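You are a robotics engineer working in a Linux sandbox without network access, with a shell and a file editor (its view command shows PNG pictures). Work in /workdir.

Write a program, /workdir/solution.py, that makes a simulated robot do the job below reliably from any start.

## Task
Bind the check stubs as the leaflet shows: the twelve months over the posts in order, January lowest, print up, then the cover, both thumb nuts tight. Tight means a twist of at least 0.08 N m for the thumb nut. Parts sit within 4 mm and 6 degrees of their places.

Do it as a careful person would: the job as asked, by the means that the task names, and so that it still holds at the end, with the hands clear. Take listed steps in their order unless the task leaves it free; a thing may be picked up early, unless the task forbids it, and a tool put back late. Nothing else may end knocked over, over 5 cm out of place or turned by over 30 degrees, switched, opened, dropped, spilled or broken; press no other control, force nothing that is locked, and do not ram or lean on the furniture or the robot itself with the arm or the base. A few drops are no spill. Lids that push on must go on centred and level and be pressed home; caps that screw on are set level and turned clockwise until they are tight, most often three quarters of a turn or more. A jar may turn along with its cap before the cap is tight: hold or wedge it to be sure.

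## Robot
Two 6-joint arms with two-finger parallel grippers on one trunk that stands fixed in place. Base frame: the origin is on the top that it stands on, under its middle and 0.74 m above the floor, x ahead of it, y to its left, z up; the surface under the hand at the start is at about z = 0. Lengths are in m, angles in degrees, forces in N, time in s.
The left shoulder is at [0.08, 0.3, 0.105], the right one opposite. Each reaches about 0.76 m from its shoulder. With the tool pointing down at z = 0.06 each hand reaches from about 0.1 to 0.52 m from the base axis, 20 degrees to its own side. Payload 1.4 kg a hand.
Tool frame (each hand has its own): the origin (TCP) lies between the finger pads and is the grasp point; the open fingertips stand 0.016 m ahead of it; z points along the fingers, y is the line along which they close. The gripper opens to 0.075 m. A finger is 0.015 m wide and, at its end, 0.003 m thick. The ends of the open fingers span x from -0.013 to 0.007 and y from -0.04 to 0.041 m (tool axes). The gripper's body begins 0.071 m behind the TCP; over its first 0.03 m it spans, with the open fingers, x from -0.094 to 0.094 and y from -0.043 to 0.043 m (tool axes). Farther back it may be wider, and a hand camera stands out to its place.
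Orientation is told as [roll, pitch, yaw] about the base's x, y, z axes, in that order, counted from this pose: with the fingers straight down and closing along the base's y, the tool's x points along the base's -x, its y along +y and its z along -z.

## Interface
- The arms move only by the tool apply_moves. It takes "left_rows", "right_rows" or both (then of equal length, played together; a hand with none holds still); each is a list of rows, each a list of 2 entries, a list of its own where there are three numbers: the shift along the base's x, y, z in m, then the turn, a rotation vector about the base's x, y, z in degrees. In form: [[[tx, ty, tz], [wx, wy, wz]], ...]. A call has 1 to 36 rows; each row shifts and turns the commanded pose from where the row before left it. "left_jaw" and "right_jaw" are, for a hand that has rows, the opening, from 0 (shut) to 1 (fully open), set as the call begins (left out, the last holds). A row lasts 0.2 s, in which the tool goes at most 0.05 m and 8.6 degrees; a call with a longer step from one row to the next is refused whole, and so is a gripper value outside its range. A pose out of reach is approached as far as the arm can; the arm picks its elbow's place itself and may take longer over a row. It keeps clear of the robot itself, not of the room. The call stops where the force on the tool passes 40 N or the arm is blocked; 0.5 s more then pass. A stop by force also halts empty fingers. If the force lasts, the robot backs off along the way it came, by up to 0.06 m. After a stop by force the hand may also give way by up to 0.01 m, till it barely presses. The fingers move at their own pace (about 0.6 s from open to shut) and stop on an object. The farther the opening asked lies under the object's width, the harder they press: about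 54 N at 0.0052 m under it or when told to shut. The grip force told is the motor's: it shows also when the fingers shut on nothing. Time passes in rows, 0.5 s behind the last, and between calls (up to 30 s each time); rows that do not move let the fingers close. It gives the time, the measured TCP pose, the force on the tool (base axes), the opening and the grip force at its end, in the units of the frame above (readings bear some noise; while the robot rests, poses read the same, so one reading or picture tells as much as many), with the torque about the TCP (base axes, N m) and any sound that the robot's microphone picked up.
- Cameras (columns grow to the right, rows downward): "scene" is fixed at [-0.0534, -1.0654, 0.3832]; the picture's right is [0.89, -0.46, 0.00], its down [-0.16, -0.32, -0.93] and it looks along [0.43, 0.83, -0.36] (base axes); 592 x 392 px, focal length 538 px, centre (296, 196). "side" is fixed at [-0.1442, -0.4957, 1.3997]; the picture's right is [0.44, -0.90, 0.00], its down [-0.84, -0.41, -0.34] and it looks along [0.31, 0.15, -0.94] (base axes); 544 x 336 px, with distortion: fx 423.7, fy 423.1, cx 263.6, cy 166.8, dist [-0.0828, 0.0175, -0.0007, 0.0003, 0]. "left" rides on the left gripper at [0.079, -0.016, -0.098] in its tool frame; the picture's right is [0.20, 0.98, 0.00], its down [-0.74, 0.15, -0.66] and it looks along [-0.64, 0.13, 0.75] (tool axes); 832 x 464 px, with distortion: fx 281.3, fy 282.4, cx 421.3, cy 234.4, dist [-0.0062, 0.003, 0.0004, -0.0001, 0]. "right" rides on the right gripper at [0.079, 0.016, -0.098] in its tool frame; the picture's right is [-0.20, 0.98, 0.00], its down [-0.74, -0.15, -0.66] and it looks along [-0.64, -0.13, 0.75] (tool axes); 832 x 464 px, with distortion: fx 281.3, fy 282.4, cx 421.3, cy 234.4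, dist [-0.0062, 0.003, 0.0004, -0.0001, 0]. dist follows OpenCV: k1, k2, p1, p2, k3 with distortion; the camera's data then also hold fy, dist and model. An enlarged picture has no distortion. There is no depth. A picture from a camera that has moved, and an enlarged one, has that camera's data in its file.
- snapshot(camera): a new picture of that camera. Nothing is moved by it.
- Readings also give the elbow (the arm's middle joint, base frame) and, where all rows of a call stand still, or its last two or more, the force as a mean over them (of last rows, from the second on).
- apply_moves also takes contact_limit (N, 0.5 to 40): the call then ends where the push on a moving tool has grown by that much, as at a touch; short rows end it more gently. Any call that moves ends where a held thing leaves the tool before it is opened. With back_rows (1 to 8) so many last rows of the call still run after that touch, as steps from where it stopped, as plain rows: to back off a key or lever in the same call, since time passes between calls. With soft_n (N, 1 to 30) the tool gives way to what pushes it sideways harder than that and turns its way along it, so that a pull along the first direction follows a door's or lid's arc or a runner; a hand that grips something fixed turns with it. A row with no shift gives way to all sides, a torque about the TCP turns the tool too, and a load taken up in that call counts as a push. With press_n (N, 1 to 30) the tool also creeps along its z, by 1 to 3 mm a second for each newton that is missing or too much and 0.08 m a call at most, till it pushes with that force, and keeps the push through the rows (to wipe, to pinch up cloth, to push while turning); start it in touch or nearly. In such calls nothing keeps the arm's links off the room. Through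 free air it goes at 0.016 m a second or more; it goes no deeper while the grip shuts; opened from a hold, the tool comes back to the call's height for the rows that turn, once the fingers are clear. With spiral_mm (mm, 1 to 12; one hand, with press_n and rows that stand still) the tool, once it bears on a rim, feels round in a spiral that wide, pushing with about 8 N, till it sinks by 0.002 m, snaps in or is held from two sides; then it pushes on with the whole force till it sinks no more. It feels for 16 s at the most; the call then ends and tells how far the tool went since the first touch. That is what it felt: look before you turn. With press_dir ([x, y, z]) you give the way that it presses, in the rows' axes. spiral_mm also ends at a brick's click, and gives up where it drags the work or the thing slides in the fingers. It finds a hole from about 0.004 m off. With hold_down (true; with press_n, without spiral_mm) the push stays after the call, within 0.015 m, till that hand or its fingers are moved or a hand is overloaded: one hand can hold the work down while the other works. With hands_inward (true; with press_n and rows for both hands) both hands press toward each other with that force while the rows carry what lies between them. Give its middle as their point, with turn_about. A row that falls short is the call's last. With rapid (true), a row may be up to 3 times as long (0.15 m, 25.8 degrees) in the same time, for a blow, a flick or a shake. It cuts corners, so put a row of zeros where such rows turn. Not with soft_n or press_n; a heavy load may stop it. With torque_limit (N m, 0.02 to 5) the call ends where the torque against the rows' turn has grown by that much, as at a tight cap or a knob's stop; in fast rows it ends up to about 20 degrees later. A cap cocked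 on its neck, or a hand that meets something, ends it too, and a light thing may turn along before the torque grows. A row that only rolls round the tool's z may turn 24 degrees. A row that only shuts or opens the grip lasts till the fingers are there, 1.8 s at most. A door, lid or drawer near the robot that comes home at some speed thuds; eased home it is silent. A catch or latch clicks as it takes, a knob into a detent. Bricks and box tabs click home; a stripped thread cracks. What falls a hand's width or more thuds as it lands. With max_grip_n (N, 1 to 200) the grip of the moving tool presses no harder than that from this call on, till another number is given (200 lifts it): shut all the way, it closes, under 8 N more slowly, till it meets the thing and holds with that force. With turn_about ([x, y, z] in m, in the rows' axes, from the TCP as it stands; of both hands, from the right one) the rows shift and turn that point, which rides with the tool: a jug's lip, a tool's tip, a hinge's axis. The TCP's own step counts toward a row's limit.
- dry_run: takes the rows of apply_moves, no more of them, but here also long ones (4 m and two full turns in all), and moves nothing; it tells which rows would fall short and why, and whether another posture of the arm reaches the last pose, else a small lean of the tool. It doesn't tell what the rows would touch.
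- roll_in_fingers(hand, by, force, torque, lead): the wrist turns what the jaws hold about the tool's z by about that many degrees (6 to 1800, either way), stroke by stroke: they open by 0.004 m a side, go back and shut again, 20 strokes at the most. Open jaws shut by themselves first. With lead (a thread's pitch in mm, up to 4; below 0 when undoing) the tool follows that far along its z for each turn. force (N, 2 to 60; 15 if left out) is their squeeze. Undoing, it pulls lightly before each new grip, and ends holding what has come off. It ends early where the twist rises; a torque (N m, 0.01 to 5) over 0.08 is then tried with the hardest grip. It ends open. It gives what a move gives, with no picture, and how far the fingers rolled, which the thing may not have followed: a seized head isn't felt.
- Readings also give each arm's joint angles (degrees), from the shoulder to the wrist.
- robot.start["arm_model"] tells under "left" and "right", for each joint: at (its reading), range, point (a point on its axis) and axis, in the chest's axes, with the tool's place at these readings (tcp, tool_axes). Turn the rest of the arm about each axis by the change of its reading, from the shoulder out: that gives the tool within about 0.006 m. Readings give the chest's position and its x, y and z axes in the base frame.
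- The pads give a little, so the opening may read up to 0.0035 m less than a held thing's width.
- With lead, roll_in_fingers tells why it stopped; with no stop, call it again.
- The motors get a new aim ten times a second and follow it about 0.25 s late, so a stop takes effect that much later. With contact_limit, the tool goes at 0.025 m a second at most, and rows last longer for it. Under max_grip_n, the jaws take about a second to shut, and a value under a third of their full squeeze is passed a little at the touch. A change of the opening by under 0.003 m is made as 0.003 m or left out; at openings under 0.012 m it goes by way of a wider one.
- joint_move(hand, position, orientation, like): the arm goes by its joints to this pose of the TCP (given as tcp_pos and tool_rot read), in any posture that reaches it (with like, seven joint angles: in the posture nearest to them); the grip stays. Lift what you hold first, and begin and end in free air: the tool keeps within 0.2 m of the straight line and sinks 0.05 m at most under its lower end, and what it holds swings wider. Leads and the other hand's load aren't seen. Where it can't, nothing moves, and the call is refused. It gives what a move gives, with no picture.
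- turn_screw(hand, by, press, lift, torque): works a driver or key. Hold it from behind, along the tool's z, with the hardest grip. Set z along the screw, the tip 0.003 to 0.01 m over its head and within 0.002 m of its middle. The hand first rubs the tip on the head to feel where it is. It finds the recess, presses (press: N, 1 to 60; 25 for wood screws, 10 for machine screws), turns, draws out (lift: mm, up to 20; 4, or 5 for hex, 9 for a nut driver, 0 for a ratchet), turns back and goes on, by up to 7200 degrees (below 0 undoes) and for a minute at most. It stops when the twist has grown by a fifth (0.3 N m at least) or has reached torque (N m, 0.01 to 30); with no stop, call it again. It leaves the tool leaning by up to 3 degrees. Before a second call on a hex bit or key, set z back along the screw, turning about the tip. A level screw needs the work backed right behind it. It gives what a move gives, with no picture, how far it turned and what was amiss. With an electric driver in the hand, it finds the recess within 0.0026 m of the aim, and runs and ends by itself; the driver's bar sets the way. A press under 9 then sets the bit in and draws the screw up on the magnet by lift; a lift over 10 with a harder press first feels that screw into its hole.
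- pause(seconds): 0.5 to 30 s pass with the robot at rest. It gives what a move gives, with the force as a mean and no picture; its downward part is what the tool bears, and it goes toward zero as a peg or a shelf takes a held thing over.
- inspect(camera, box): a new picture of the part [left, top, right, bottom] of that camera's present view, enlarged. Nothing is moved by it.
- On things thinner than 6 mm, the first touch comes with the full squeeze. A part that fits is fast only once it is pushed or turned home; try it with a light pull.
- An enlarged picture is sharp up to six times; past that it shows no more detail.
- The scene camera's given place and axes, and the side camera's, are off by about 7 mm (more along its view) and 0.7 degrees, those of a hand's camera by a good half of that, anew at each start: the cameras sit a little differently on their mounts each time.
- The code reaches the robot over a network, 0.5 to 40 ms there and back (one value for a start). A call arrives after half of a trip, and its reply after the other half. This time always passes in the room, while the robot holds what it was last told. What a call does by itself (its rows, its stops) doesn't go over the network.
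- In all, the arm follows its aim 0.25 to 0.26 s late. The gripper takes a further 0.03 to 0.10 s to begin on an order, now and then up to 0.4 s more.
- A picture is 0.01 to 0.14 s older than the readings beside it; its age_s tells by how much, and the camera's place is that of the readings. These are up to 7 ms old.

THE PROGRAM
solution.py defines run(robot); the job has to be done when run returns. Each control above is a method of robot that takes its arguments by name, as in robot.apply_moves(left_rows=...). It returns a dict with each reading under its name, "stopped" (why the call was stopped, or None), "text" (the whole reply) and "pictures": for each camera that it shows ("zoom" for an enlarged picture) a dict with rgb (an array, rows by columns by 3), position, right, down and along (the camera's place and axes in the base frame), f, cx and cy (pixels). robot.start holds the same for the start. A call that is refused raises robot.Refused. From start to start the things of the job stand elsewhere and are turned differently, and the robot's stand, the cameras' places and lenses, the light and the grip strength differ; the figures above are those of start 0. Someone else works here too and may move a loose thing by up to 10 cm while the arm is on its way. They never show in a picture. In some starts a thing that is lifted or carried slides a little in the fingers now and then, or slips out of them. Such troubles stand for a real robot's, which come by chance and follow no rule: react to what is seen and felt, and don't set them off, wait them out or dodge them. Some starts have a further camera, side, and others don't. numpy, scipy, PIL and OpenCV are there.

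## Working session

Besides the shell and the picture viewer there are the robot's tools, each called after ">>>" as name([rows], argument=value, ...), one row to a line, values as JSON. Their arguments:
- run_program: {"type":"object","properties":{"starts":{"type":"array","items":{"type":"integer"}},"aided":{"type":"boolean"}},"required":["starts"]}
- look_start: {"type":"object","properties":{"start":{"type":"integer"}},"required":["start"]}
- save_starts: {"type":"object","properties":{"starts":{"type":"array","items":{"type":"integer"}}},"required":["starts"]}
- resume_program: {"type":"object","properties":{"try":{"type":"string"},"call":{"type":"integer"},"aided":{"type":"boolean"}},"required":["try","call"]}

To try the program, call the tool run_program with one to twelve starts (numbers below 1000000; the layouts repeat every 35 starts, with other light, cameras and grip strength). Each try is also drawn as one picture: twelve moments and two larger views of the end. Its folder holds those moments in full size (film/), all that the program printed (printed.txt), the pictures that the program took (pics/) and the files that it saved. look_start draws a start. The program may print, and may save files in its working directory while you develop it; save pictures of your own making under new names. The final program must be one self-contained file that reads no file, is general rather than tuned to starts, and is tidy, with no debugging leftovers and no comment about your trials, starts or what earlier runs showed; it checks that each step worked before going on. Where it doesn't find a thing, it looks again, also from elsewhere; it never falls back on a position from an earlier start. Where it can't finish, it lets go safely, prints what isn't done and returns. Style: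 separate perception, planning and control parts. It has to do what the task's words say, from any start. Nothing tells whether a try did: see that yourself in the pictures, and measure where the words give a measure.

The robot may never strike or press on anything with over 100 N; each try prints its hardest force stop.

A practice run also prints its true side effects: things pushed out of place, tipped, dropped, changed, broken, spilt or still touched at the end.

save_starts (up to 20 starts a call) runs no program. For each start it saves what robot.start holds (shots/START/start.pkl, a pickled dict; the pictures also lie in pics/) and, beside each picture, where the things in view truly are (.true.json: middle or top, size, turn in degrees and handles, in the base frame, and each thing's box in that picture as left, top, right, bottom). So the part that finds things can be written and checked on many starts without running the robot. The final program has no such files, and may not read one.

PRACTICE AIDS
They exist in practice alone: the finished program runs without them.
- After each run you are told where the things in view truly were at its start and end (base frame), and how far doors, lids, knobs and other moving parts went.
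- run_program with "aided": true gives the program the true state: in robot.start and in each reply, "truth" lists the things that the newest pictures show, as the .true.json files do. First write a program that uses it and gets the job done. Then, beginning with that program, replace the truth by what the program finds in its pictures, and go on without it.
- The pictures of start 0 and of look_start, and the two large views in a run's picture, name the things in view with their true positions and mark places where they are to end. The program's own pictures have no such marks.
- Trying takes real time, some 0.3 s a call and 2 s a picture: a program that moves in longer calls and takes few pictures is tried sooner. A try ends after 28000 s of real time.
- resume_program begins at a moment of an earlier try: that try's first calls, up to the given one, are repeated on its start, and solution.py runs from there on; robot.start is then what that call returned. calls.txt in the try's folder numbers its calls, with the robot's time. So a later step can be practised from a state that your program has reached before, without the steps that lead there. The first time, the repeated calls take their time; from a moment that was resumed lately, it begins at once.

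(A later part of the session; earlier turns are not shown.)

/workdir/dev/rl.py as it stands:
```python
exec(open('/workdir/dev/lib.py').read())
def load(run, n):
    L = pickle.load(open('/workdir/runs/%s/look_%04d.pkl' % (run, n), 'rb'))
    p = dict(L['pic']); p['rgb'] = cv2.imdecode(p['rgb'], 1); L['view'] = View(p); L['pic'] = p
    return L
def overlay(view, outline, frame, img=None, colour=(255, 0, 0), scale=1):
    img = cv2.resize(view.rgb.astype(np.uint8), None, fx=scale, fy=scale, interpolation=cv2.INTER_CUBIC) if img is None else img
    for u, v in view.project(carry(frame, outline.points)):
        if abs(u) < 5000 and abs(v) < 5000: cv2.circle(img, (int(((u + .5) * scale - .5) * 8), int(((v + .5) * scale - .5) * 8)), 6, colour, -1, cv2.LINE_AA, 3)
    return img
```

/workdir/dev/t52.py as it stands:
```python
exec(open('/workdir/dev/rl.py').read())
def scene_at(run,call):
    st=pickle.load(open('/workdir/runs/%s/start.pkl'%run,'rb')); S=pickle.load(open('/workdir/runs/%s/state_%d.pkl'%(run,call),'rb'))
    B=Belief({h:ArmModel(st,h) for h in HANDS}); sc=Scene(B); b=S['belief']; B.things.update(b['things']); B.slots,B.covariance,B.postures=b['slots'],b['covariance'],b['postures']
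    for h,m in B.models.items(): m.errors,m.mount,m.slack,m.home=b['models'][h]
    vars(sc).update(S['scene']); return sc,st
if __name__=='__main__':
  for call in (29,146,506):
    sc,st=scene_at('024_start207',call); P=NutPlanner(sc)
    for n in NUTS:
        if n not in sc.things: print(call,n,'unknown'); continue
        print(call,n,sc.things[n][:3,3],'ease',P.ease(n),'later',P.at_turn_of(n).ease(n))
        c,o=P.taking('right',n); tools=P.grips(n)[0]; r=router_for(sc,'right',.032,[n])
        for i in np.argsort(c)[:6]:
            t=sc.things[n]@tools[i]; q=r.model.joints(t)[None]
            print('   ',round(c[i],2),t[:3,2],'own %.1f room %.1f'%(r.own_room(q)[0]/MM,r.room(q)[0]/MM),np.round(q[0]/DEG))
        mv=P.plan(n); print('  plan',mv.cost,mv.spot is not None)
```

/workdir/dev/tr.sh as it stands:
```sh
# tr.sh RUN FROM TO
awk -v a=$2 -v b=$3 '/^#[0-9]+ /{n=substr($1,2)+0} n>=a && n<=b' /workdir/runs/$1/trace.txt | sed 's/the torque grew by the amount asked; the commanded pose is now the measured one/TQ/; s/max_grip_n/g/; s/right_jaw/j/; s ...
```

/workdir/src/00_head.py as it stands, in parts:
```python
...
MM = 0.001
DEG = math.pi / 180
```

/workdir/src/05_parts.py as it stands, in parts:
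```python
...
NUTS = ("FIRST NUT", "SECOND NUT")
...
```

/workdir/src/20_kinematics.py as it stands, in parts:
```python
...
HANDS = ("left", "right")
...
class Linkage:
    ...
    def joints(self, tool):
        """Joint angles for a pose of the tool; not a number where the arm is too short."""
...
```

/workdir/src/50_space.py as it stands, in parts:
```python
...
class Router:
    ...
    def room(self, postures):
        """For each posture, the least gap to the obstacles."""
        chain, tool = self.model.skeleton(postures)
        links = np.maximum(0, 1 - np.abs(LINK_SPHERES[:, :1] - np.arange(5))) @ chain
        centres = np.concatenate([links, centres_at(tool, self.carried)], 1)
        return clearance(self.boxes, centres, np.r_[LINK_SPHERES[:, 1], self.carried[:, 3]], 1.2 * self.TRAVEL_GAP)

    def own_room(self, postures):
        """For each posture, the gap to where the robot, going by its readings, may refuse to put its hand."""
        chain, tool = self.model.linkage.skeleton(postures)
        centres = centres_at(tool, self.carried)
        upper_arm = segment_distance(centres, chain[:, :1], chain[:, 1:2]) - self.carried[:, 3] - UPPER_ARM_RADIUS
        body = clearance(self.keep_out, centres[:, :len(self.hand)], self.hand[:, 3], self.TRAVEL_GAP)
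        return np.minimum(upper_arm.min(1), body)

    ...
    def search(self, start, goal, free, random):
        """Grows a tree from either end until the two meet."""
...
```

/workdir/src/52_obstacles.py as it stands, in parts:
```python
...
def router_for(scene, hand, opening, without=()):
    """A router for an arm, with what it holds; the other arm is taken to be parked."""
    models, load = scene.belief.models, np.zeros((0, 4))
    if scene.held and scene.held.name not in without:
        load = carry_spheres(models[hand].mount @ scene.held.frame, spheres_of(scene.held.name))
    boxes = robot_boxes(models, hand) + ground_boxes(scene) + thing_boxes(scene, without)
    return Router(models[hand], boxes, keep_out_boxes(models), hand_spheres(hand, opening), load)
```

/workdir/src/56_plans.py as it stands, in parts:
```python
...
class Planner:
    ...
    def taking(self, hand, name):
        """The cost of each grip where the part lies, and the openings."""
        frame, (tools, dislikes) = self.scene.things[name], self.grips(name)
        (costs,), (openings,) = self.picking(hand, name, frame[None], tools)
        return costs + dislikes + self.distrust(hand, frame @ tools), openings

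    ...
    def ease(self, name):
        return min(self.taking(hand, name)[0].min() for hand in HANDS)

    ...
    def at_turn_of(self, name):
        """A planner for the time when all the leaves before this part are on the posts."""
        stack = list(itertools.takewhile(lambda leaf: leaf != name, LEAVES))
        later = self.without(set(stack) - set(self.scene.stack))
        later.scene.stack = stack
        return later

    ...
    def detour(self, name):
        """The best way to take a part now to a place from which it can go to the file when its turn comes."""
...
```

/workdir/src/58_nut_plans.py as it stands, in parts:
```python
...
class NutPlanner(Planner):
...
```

```bash
cd /workdir; sed -n 1,70p runs/029_start245/calls.txt | awk '{printf "%s:%s ",$1,substr($4,1,4)}'; echo; bash dev/tr.sh 030_start245 18 64 170 | grep -v "^follow\|^#.* apply"; grep -n "MOVE" runs/030_start245/trace.txt | head -8 | cut -c1-150; ls runs/029_start245/pics | grep png | head -24 | tr '\n' ' '; ls runs/029_start245/pics | grep png | sort -n | tail -12 | tr '\n' ' '
```

```text
1:appl 2:appl 3:appl 4:snap 5:appl 6:snap 7:appl 8:snap 9:appl 10:snap 11:appl 12:snap 13:appl 14:appl 15:snap 16:appl 17:snap 18:appl 19:snap 20:appl 21:snap 22:appl 23:snap 24:appl 25:snap 26:insp 27:appl 28:snap 29:insp 30:appl 31:appl 32:snap 33:appl 34:snap 35:appl 36:appl 37:appl 38:appl 39:appl 40:appl 41:appl 42:appl 43:snap 44:appl 45:snap 46:appl 47:appl 48:snap 49:appl 50:appl 51:snap 52:appl 53:appl 54:appl 55:snap 56:appl 57:appl 58:appl 59:snap 60:appl 61:snap 62:appl 63:appl 64:appl 65:snap 66:appl 67:snap 68:appl 69:appl 70:snap 
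#19 snapshot right
#21 snapshot right
#23 snapshot right
#25 snapshot right
saw AUG FEB JAN JUL
#26 inspect right [168, 126, 330, 216]
find nut 0.972 137 0.922 False
#28 snapshot right
saw FEB FIL JUL
#29 inspect right [488, 128, 663, 226]
find nut 0.986 140 0.913 False
CHECKPOINT call 29 stack 0 real 85 s
MOVE JANUARY 3.12 right [-0.17 0. -0.98] [-11.92 -0. 9.81] 0.065 False 
#32 snapshot right
saw AUG JAN JUL
#34 snapshot right
saw AUG JAN JUL
#44 snapshot right
held 0.994 156 [ 0.39 -1.83 0.34 -0.1 0.22 0.66]
saw AUG JUL
#46 snapshot right
held 0.981 154 [-0.11 0.1 0.02 -0.24 -0.06 0.02]
saw DEC FIL NOV OCT
#49 snapshot right
held 0.975 155 [ 0.01 -0.03 -0.02 -0.05 -0.01 0.01]
saw COV DEC FIL JUN NOV OCT
over the tips [-0.51 -0.19 0.05 -0.13 0.23 -0.28]
#56 snapshot right
held 0.931 148 [-0.04 -0.01 -0.1 0.07 0.08 -0.01]
holes [[ 0.39 -0.66 -9.93] [ 0.39 -0.49 -9.98]]
released at [-0.65 -0.12 63.67]
#60 snapshot right
on posts 0 0.891 131 [-1.12 0.78 0.26 0.1 0.68 0.3 ] JANUARY
CHECKPOINT call 61 stack 1 real 137 s
MOVE FEBRUARY 2.9 right [-0.09 0. -1. ] [-12.95 -0. 9.52] 0.065 False 
#64 snapshot right
saw COV FEB FIL JAN JUL MAR SEP
37:MOVE JANUARY 3.12 right [-0.17  0.   -0.98] [-11.92  -0.     9.81] 0.065 False 
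89:MOVE FEBRUARY 2.9 right [-0.09  0.   -1.  ] [-12.95  -0.     9.52] 0.065 False 
144:MOVE MARCH 2.78 right [-0.09  0.   -1.  ] [ 1.05 -0.    9.52] 0.065 False 
199:MOVE APRIL 2.76 right [-0.09  0.   -1.  ] [ 1.05 -0.    9.52] 0.065 False 
253:MOVE MAY 2.79 right [-0.09  0.   -1.  ] [ 1.05 -0.    9.52] 0.065 False 
305:MOVE JUNE 3.63 right [ 0.09 -0.   -1.  ] [-1.05  0.    8.55] 0.065 False 
357:MOVE JULY 2.77 right [-0.09  0.   -1.  ] [ 1.05 -0.    9.52] 0.065 False 
413:MOVE SECOND NUT 4.03 right [ 0.  0. -1.] [0.  0.  7.1] 0.0322 [ 0.24 -0.41  0.02] 
000_left.png 000_right.png 000_scene.png 000_side.png 005_left.png 008_left.png 010_left.png 012_left.png 015_left.png 019_right.png 022_right.png 025_right.png 027_right.png 030_right.png 033_right.png 034_zoom.png 037_right.png 038_zoom.png 042_right.png 044_right.png 054_right.png 057_right.png 060_right.png 064_right.png 583_right.png 609_zoom.png 610_right.png 613_right.png 615_right.png 617_right.png 620_right.png 621_zoom.png 637_right.png 638_zoom.png 659_right.png 660_zoom.png 
```

```bash
cd /workdir; sed -n 85,235p src/42_scene.py; sed -n 265,300p src/42_scene.py
```

```text
        """If a nut in that pose sits on a post, the name of the nut that belongs there."""
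        for name in NUTS if COVER in self.stack and lean_of(frame) < 15 * DEG else ():
            local = carry(inverse(self.tip_of_post(name)), nut_middle(frame))
            if norm(local[:2]) < 7 * MM and abs(local[2]) < NUT_SIZE[2]:
                return name
        return None

    def nut_gap(self, frame):
        """How high the underside of a nut in that pose is over the cover."""
        return carry(inverse(self.things[COVER]) @ frame, -Z * NUT_SIZE[2])[2]

    def stack_corners(self):
        return carry(self.things[FILE], box_corners(COVER_SIZE * [-0.5, -0.5, 0], COVER_SIZE * [0.5, 0.5, 0]
                                                    + Z * stack_height(self.stack)))

    def ground_under(self, name, frame):
        """The height of the mat or the table where a part would lie flat on it; None across the mat's edge."""
        beyond = (np.abs(carry(inverse(self.mat), frame[:3, 3])[:2]) - MAT_SIZE[:2] / 2).max()
        if beyond < -12 * MM:
            return MAT_TOP
        corners = carry(inverse(self.mat), corners_of(name, frame))[:, :2]
        clear = (corners.min(0) > MAT_SIZE[:2] / 2 + 6 * MM) | (corners.max(0) < -MAT_SIZE[:2] / 2 - 6 * MM)
        return 0.0 if clear.any() else None

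    def level(self, name):
        """Takes it as known that a part lies flat, where the pictures agree, and that no leaf is sunk in the table."""
        frame, ground = self.things[name], self.ground_under(name, self.things[name])
        flat = flat_pose(*frame[:2, 3], (MAT_TOP / 2 if ground is None else ground) + size_of(name)[2], yaw_of(frame))
        allowed = 3 * self.belief.spread(name)[2:5] + [1.5 * MM, 1 * DEG, 1 * DEG]
        if ground is not None and (np.abs(difference(frame, flat)[2:5]) < allowed).all():
            self.belief.know(name, flat, self.LEVEL)
        elif name in LEAVES and frame[2, 3] < flat[2, 3]:
            self.belief.know(name, flat, self.ABOVE_GROUND)

    def fit(self, view, name, frame, covariance):
        if name in NUTS:
            return fit_nut(view, frame, covariance)
        if name in TIPS.values():
            view = at_scale(view, frame, 0.18 * MM)
            return fit_outline(view, functools.partial(tip_outline, view), frame, covariance)
        if name == FILE:
            return fit_outline(view, functools.partial(file_outline, view, stack_height(self.stack)), frame, covariance)
        return fit_outline(view, functools.partial(leaf_outline, view, name), frame, covariance)

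    def take(self, look, name, fit):
        """Takes in a fit; a thing that is new, or not where it was, begins afresh."""
        fresh = name not in self.things or self.belief.surprise(look.hand, look.q, name, fit) > 60
        frame = self.camera(look) @ fit.frame
        if fresh and self.mat is None:
            self.belief.place(name, flat_pose(*frame[:2, 3], MAT_TOP + 9 * MM, yaw_of(frame)), self.LYING)
        elif fresh:
            self.belief.place(name, frame, self.ANYHOW)
        self.belief.see(look.hand, look.q, name, fit)
        if fresh and self.mat is not None:
            self.level(name)
        for other in self.loose_leaves():
            if other != name and norm(self.things[other][:3, 3] - frame[:3, 3]) < 7 * MM:
                self.belief.forget(other)

    def discover(self, look, height=MAT_TOP + PAD_SIZE[2]):
        """Finds loose leaves by their holes and their print; tells which."""
        found, not_loose = {}, (*self.stack, self.held and self.held.name)
        for guess in leaf_guesses(look.view, self.camera(look), height):
            fit = self.fit(look.view, COVER if bears_label(look.view, guess) else MONTHS[0], guess, self.GUESSED)
            name = read_leaf(look.view, fit.frame) if fit.support > 0.8 and fit.count > 90 else None
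            if name and name not in not_loose and fit.count > found.get(name, Fit(guess)).count:
                found[name] = fit
        for name in sorted(found, key=lambda name: name not in self.things):
            self.take(look, name, found[name])
        return set(found)

    def nut_spots(self, looks):
        """Places at which to look for nuts: on the table, and on the stack."""
        pictures = self.pictures(looks)
        cloths = [carry(frame, box_corners(np.r_[-size / 2, 0], np.r_[size / 2, 0])) for frame, size in self.cloths]
        spots = nut_spots(pictures, self.footprints() + cloths, MAT_TOP)
        if self.stack:
            top = self.things[self.stack[-1]]
            mounted = [corners_of(name, self.things[name]) for name in self.on_posts]
            spots += [spot for spot in nut_spots(pictures, mounted, top[2, 3])
                      if (np.abs(carry(inverse(top), spot)) < COVER_SIZE / 2)[:2].all()]
        return spots

    def discover_nut(self, look, name, middle):
        """Looks for a nut about a point, in an enlarged picture; tells whether there is one, other than those known."""
        fit = find_nut(look.view, self.camera(look), middle)
        if fit is None:
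            return False
        frame = self.camera(look) @ fit.frame
        if any(norm(nut_middle(self.things[other]) - nut_middle(frame)) < 12 * MM
               for other in NUTS if other != name and other in self.things):
            return False
        mounted = self.post_through(frame)
        if mounted:
            self.put_on_post(mounted, self.seat(mounted) @ raised(np.clip(self.nut_gap(frame), NUT_HOME, NUT_ON)))
        else:
            self.belief.place(name, frame, self.ANYHOW)
            self.belief.see(look.hand, look.q, name, fit)
            self.level(name)
        return True

    def sighting(self, look, name):
        """The fit of a thing about where it is expected, and how surprising that is: endlessly, if the fit is poor."""
        frame, covariance = self.belief.expect(look.hand, look.q, name)
        fit = self.fit(look.view, name, frame, 4 * covariance)
        support, count = (0.8, 50) if name in (*self.loose_leaves(), *NUTS) else (0.65, 20)
        good = fit.support > support and fit.count > count
        return fit, self.belief.surprise(look.hand, look.q, name, fit) if good else math.inf

    def follow(self, look, name):
        """Looks for a thing where it is expected; tells whether it is there."""
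        fit, surprise = self.sighting(look, name)
        if name not in self.loose_leaves(): trace("follow", name, surprise < 30, fit.support, fit.count, difference(self.belief.expect(look.hand, look.q, name)[0], fit.frame) / MMDEG, surprise)
        if surprise < 30:
            self.belief.see(look.hand, look.q, name, fit)
        return surprise < 30

    def screened(self, look, bodies):
        """The look with what lies behind these bodies marked as hidden."""
        return Look(look.hand, look.q, look.view.without([carry(inverse(self.camera(look)), body) for body in bodies]))

    def observe(self, look, known=()):
        """Follows all the things that a picture shows, but for those just taken from it; tells which it saw."""
        if FILE not in self.things:
            return {name for name in self.loose_leaves() if name in known or self.follow(look, name)}
        beside = self.screened(look, [self.stack_corners()] if self.stack else [])
        seen = {name for name in self.loose_leaves() if name in known or self.follow(beside, name)}
        look = self.screened(look, [corners_of(name, self.things[name]) for name in self.on_posts])
        likeliest_first = sorted((FILE, *self.stack[-1:]), key=lambda name: self.sighting(look, name)[1])
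        return seen | {name for name in likeliest_first if self.follow(look, name)}

    def track_held(self, look):
        """Measures how the held part lies in the fingers; tells whether it could."""
        name, frame = self.held.name, self.held.frame
        fit = self.fit(look.view, name, frame, covariance_of(1.5 * MM, np.array([1.5, 3, 1.5]) * DEG))
        if fit.support < 0.82 or fit.count < 50:
            slid = self.fit(look.view, name, frame, covariance_of(7 * MM, np.array([4, 12, 3]) * DEG))
            fit = max(fit, slid, key=lambda fit: fit.support * fit.count)
        trace("held", fit.support, fit.count, difference(frame, fit.frame) / MMDEG)
        if fit.support < (0.78 if name in NUTS else 0.68) or fit.count < 40:
            return False
        self.held.frame = fit.frame
        return True

    def find_on_posts(self, look, name, height=0.0):
        """Looks for a leaf on the posts, about that high over its seat; gives its fit or None."""
        frame = inverse(self.camera(look)) @ self.seat(name) @ raised(height)
        fit = self.fit(look.view, name, frame, covariance_of(np.array([1.5, 1.5, 3]) * MM, np.array([4, 2, 1.5]) * DEG))
        trace("on posts", height, fit.support, fit.count, difference(frame, fit.frame) / MMDEG, read_leaf(look.view, fit.frame))
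        return fit if fit.support > 0.7 and fit.count > 60 and read_leaf(look.view, fit.frame) in (name, None) else None

                self.belief.attach(name, FILE, carried, self.THREADED)
        return best is not None

    def take_stock(self, looks):
        """Calibrates the arms on their first pictures and finds what lies on the table; tells whether it could."""
        fingers = {hand: find_fingers([look.view for look in looks if look.hand == hand], inverse(model.mount))
                   for hand, model in self.belief.models.items()}
        self.mat = None
        self.replay(looks, fingers, self.discover)
        self.mat = find_mat(self.pictures(looks))
        if self.mat is None:
            return False
        self.belief.doubt()
        for name in self.things:
            self.level(name)
        self.replay(looks, fingers, lambda look: self.observe(look, self.discover(look)))
        pictures = self.pictures(looks)
        self.mat = find_mat(pictures)
        taken = self.footprints() + [carry(self.mat, box_corners(-MAT_SIZE / 2, MAT_SIZE / 2))]
        self.leaflet, self.cloths = find_leaflet(pictures, self.mat, taken), find_cloths(pictures, taken)
        self.find_file(looks)
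        return True

    def replay(self, looks, fingers, examine):
        for hand, fit in fingers.items():
            self.belief.trust_home(hand, 3 * MM)
            self.belief.see_fingers(hand, fit)
        for look in looks:
            self.belief.moved(look.hand, [look.q])
            hide_gripper(look.view, inverse(self.belief.models[look.hand].mount), FULL_OPENING)
            examine(look)
```

```bash
cd /workdir; cat > dev/t63.py <<'F'
__name__='x'
exec(open('/workdir/dev/t52.py').read())
def best(P,n,k=1):
  for hand in HANDS:
    c,o=P.taking(hand,n); r=router_for(P.scene,hand,.026,[n])
    for i in np.argsort(c)[:k]:
        if np.isinf(c[i]): continue
        t=P.scene.things[n]@P.tools[i]; q=r.model.joints(t)[None]
        print('     ',hand,'n',np.isfinite(c).sum(),round(c[i],2),'o %.0f'%(o[i]/MM),np.round(t[:3,2],2),np.round(t[:3,0],2),'own %.1f room %.1f'%(r.own_room(q)[0]/MM,r.room(q)[0]/MM),np.round(q[0]/DEG))
for call in (29,91,177,204,235):
    sc,st=scene_at('030_start245',call); P=NutPlanner(sc); n=NUTS[1]
    print(call,len(sc.stack),sc.things[n][:3,3],'now %.2f later %.2f detour %.2f'%(P.ease(n),P.at_turn_of(n).ease(n),P.detour(n).cost)); best(P,n); best(P.at_turn_of(n),n,2)
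F
python3 dev/t63.py
```

```text
29 0 [ 0.2007 -0.3431  0.0192] now 0.00 later 1.00 detour 3.68
      right n 103 0.0 o 32 [ 0.    0.18 -0.98] [-0.02 -0.98 -0.18] own 22.0 room 4.2 [ -13.  -26.  146.   62.  -11. -102.]
      right n 5 1.0 o 32 [ 0.01  0.34 -0.94] [0.02 0.94 0.34] own 22.0 room 1.9 [-47.  -3. 138.  59. -15.  43.]
      right n 5 1.7 o 26 [-0.08  0.33 -0.94] [-0.22  0.91  0.34] own 22.0 room 3.1 [-42.   1. 134.  61. -12.  33.]
91 2 [ 0.2002 -0.3429  0.0192] now 0.00 later 1.00 detour 3.68
      right n 104 0.0 o 32 [ 0.    0.18 -0.98] [-0.02 -0.98 -0.18] own 22.0 room 4.2 [ -13.  -26.  146.   62.  -11. -102.]
      right n 5 1.0 o 32 [ 0.01  0.34 -0.94] [0.02 0.94 0.34] own 22.0 room 2.2 [-47.  -4. 139.  59. -15.  42.]
      right n 5 1.7 o 26 [-0.08  0.33 -0.94] [-0.22  0.91  0.34] own 22.0 room 3.1 [-42.   1. 135.  61. -12.  33.]
177 5 [ 0.2003 -0.3428  0.0193] now 0.00 later 1.00 detour 3.68
      right n 81 0.0 o 32 [ 0.    0.18 -0.98] [-0.02 -0.98 -0.18] own 22.0 room 4.2 [ -13.  -26.  146.   62.  -12. -102.]
      right n 5 1.0 o 32 [ 0.01  0.34 -0.94] [0.02 0.94 0.34] own 22.0 room 0.9 [-47.  -4. 139.  59. -15.  42.]
      right n 5 1.7 o 26 [-0.08  0.33 -0.94] [-0.22  0.91  0.34] own 22.0 room 3.1 [-42.   1. 135.  61. -13.  33.]
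204 6 [ 0.2003 -0.3428  0.0193] now 0.17 later 1.00 detour 3.85
      right n 59 0.17 o 32 [-0.03 -0.08 -1.  ] [ 0.28  0.96 -0.09] own 22.0 room 3.9 [-29. -25. 146.  58.   4.  77.]
      right n 5 1.0 o 32 [ 0.01  0.34 -0.94] [0.02 0.94 0.34] own 22.0 room 0.8 [-47.  -4. 139.  59. -15.  42.]
      right n 5 1.7 o 26 [-0.08  0.33 -0.94] [-0.22  0.91  0.34] own 22.0 room 3.1 [-42.   0. 135.  61. -12.  33.]
235 7 [ 0.2003 -0.3428  0.0193] now 0.33 later 5.36 detour 4.03
      right n 38 0.33 o 32 [-0.  0. -1.] [0.72 0.69 0.  ] own 13.2 room 4.0 [-35. -30. 149.  60.  -1. 101.]
      right n 3 5.36 o 32 [ 0.08 -0.15 -0.99] [ 0.47 -0.87  0.17] own -11.0 room 2.8 [  12.  -38.  155.   60.    8. -107.]
      right n 3 6.43 o 32 [ 0.04 -0.07 -1.  ] [ 0.48 -0.88  0.08] own -9.6 room 3.2 [   4.  -37.  153.   61.    3. -115.]
```

```bash
cd /workdir; cat runs/02[4-8]_*/trace.txt runs/030*/trace.txt | grep -o "(row [0-9]*: [^;)]*" | sed 's/row [0-9]*//' | sort | uniq -c; grep -c "out of reach" runs/02[4-8]_*/trace.txt | grep -v ":0"; grep -h "out of reach" runs/028*/trace.txt runs/024_start{1,20[19],21}*/trace.txt 2>/dev/null| sed 's/F \[.*w //' | cut -c1-260 | head -20; python3 - <<'F'
import pickle,glob,re,collections
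for f in glob.glob('runs/*/probe.pkl'):
    d=pickle.load(open(f,'rb')); print(f,collections.Counter((re.search(r'\(row \d+: ([^;]*)',o[1]) or [0,'ok'])[1] for o in d['out']))
F
```

```text
     40 (: the arm would meet the robot's body
runs/024_start179/trace.txt:1
runs/024_start207/trace.txt:15
runs/024_start209/trace.txt:1
runs/025_start207/trace.txt:8
#235 r apply 4 {'contact_limit': 14.0} d [ -1.6   0.  -32.9] t 342 [ 158.5 -394.6   55.4] 3: the arm would meet the robot's body; short by 0.009 m and 0.0 degrees)"]
#60 r apply 4 {'contact_limit': 14.0} d [ -0.2  -2.9 -30.7] t 117 [ 169.4 -252.6   62.4] 2: the arm would meet the robot's body; short by 0.012 m and 0.0 degrees)"]
runs/020_start120/probe.pkl Counter({'ok': 501, "the arm would meet the robot's body": 369, 'the arm would meet the other arm': 30})
runs/020_start105/probe.pkl Counter({'ok': 493, "the arm would meet the robot's body": 383, 'the arm would meet the other arm': 24})
runs/021_start120/probe.pkl Counter({"the arm would meet the robot's body": 550, 'ok': 412, 'the arm would meet the other arm': 32, 'joint 4 at its end (1 is at the shoulder)': 6})
runs/020_start133/probe.pkl Counter({'ok': 519, "the arm would meet the robot's body": 350, 'the arm would meet the other arm': 31})
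```

```bash
cd /workdir; cat src/22_model.py | sed -n 1,45p; sed -n 24,56p src/57_leaf_plans.py; grep -n "router_for\|Router(" src/*.py | cut -c1-140
```

```text
class ArmModel:
    """A linkage with its errors, so that it relates joint readings to the tool's true pose.

    The errors are: joint offsets, joint drift, flex under gravity, the turret's backlash, a nudge of the foot.
    """
    OFFSETS, DRIFT, FLEX, BACKLASH, FOOT = slice(0, 6), slice(6, 12), slice(12, 16), 16, slice(17, 23)
    TYPICAL = np.r_[np.zeros(12), np.array([0.1, 0.15, 0.6, 0.9, -0.1]) * DEG, np.zeros(6)]
    DRIFT_SPREAD = np.array([0.12, 0.08, 0.1, 0.15, 0.15, 0.25]) * DEG
    SPREAD = np.r_[np.full(6, 2 * DEG), DRIFT_SPREAD, np.array([0.1, 0.1, 0.4, 0.4, 0.07]) * DEG,
                   np.full(3, 10 * MM), np.array([0.3, 0.8, 0.01]) * DEG]
    WEIGHTS = np.array([12.7, 9.8, 8.3, 5.9])

    def __init__(self, start, hand):
        self.linkage = Linkage(start, hand)
        self.home = self.linkage.joints(read_pose(start, hand))
        self.errors = self.TYPICAL.copy()
        self.mount = camera_mount(hand)
        self.slack = 0.0

    def gravity(self, q):
        """Torques of the arm's own weight on the three pitch joints and the side joint."""
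        chain, tool = self.linkage.skeleton(q)
        hand = tool[..., :3, 3] + tool[..., :3, :3] @ np.array([-0.04, 0.0, -0.09])
        centres = np.stack([(chain[..., 0, :] + chain[..., 1, :]) / 2, (chain[..., 1, :] + chain[..., 2, :]) / 2,
                            chain[..., 3, :], hand], -2)
        turret = turns(2, q[..., 0])
        centres, chain = centres @ turret, chain @ turret
        torques = [(centres[..., j:, 0] - chain[..., j:j + 1, 0]) @ self.WEIGHTS[j:] for j in range(3)]
        aside = centres[..., 3, 1] - chain[..., 3, 1]
        torques.append(-aside * self.WEIGHTS[3] * np.cos(q[..., 1:4].sum(-1)))
        return np.stack(torques, -1)

    def basis(self, q):
        """How the true joint angles depend on the errors."""
        basis = np.zeros(q.shape + (len(self.errors),))
        basis[..., self.OFFSETS] = basis[..., self.DRIFT] = np.eye(6)
        basis[..., 1:5, self.FLEX] = self.gravity(q)[..., None] * np.eye(4)
        basis[..., 0, self.BACKLASH] = self.slack
        return basis

    def foot(self):
        return nudge(pose(self.linkage.foot), self.errors[self.FOOT])

    def displacement(self):
        return self.foot() @ pose(-self.linkage.foot)

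    def plan(self, name):
        move = super().plan(name)
        return move if move.cost < self.SLIDING + 0.5 else min(move, self.slide(name), key=lambda move: move.cost)

    def slide(self, name):
        """The best way to slide a leaf, under the shut fingertips, to a place where it is easier to take."""
        frame, best = self.scene.things[name], Move()
        spots = self.slide_spots(name)
        onward = self.onward(name, spots) + self.SLIDING
        for hand in HANDS:
            router, tools = router_for(self.scene, hand, 0.0, [name]), frame @ self.TOUCHES
            costs = router.strain(tools) + router.strain(raised(APPROACH) @ tools, 3 * MM) / 2
            costs += self.distrust(hand, tools) + np.linalg.norm(self.TOUCHES[:, :2, 3], axis=1) / (30 * MM)
            chosen = varied_best(costs, self.TOUCHES)
            totals = sum(router.strain((frame + share * (spots - frame))[:, None] @ self.TOUCHES[chosen], 3 * MM) / 2
                         for share in (0.5, 1.0)) + costs[chosen] + onward[:, None]
            if totals.min(initial=np.inf) < best.cost:
                spot, index = np.unravel_index(totals.argmin(), totals.shape)
                best = Move(totals.min(), Grip(hand, self.TOUCHES[chosen[index]], 0.0), spots[spot], slid=True)
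        return best

    def slide_spots(self, name):
        """Poses that a leaf can be slid to without meeting anything; the mat's edge is in its way from the table."""
        frame, scene = self.scene.things[name], self.scene
        boxes = thing_boxes(scene, [name]) + robot_boxes(scene.belief.models, None)
        boxes += ground_boxes(scene)[1:] if scene.ground_under(name, frame) == 0 else []
        spots = self.SLIDES @ frame
        gaps = [clearance(boxes, centres_at(frame + share * (spots - frame), LEAF_SPHERES), LEAF_SPHERES[:, 3])
                for share in np.linspace(0, 1, 6)]
        return spots[np.min(gaps[1:], 0) > np.minimum(gaps[0], 6 * MM)]

    def over_posts(self, name, height):
src/52_obstacles.py:68:def router_for(scene, hand, opening, without=()):
src/52_obstacles.py:74:    return Router(models[hand], boxes, keep_out_boxes(models), hand_spheres(hand, opening), load)
src/56_plans.py:61:            router = router_for(self.scene, hand, opening, [name])
src/57_leaf_plans.py:35:            router, tools = router_for(self.scene, hand, 0.0, [name]), frame @ self.TOUCHES
src/57_leaf_plans.py:62:        router = router_for(self.scene, hand, size_of(name)[1] + 2 * self.SIDE_ROOMS[0], [name])
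src/58_nut_plans.py:36:        router = router_for(self.scene, hand, NUT_SIZE[1] + 2 * self.SIDE_ROOMS[0], [name])
src/62_worker.py:24:        return router_for(self.scene, arm.hand, arm.opening)
```

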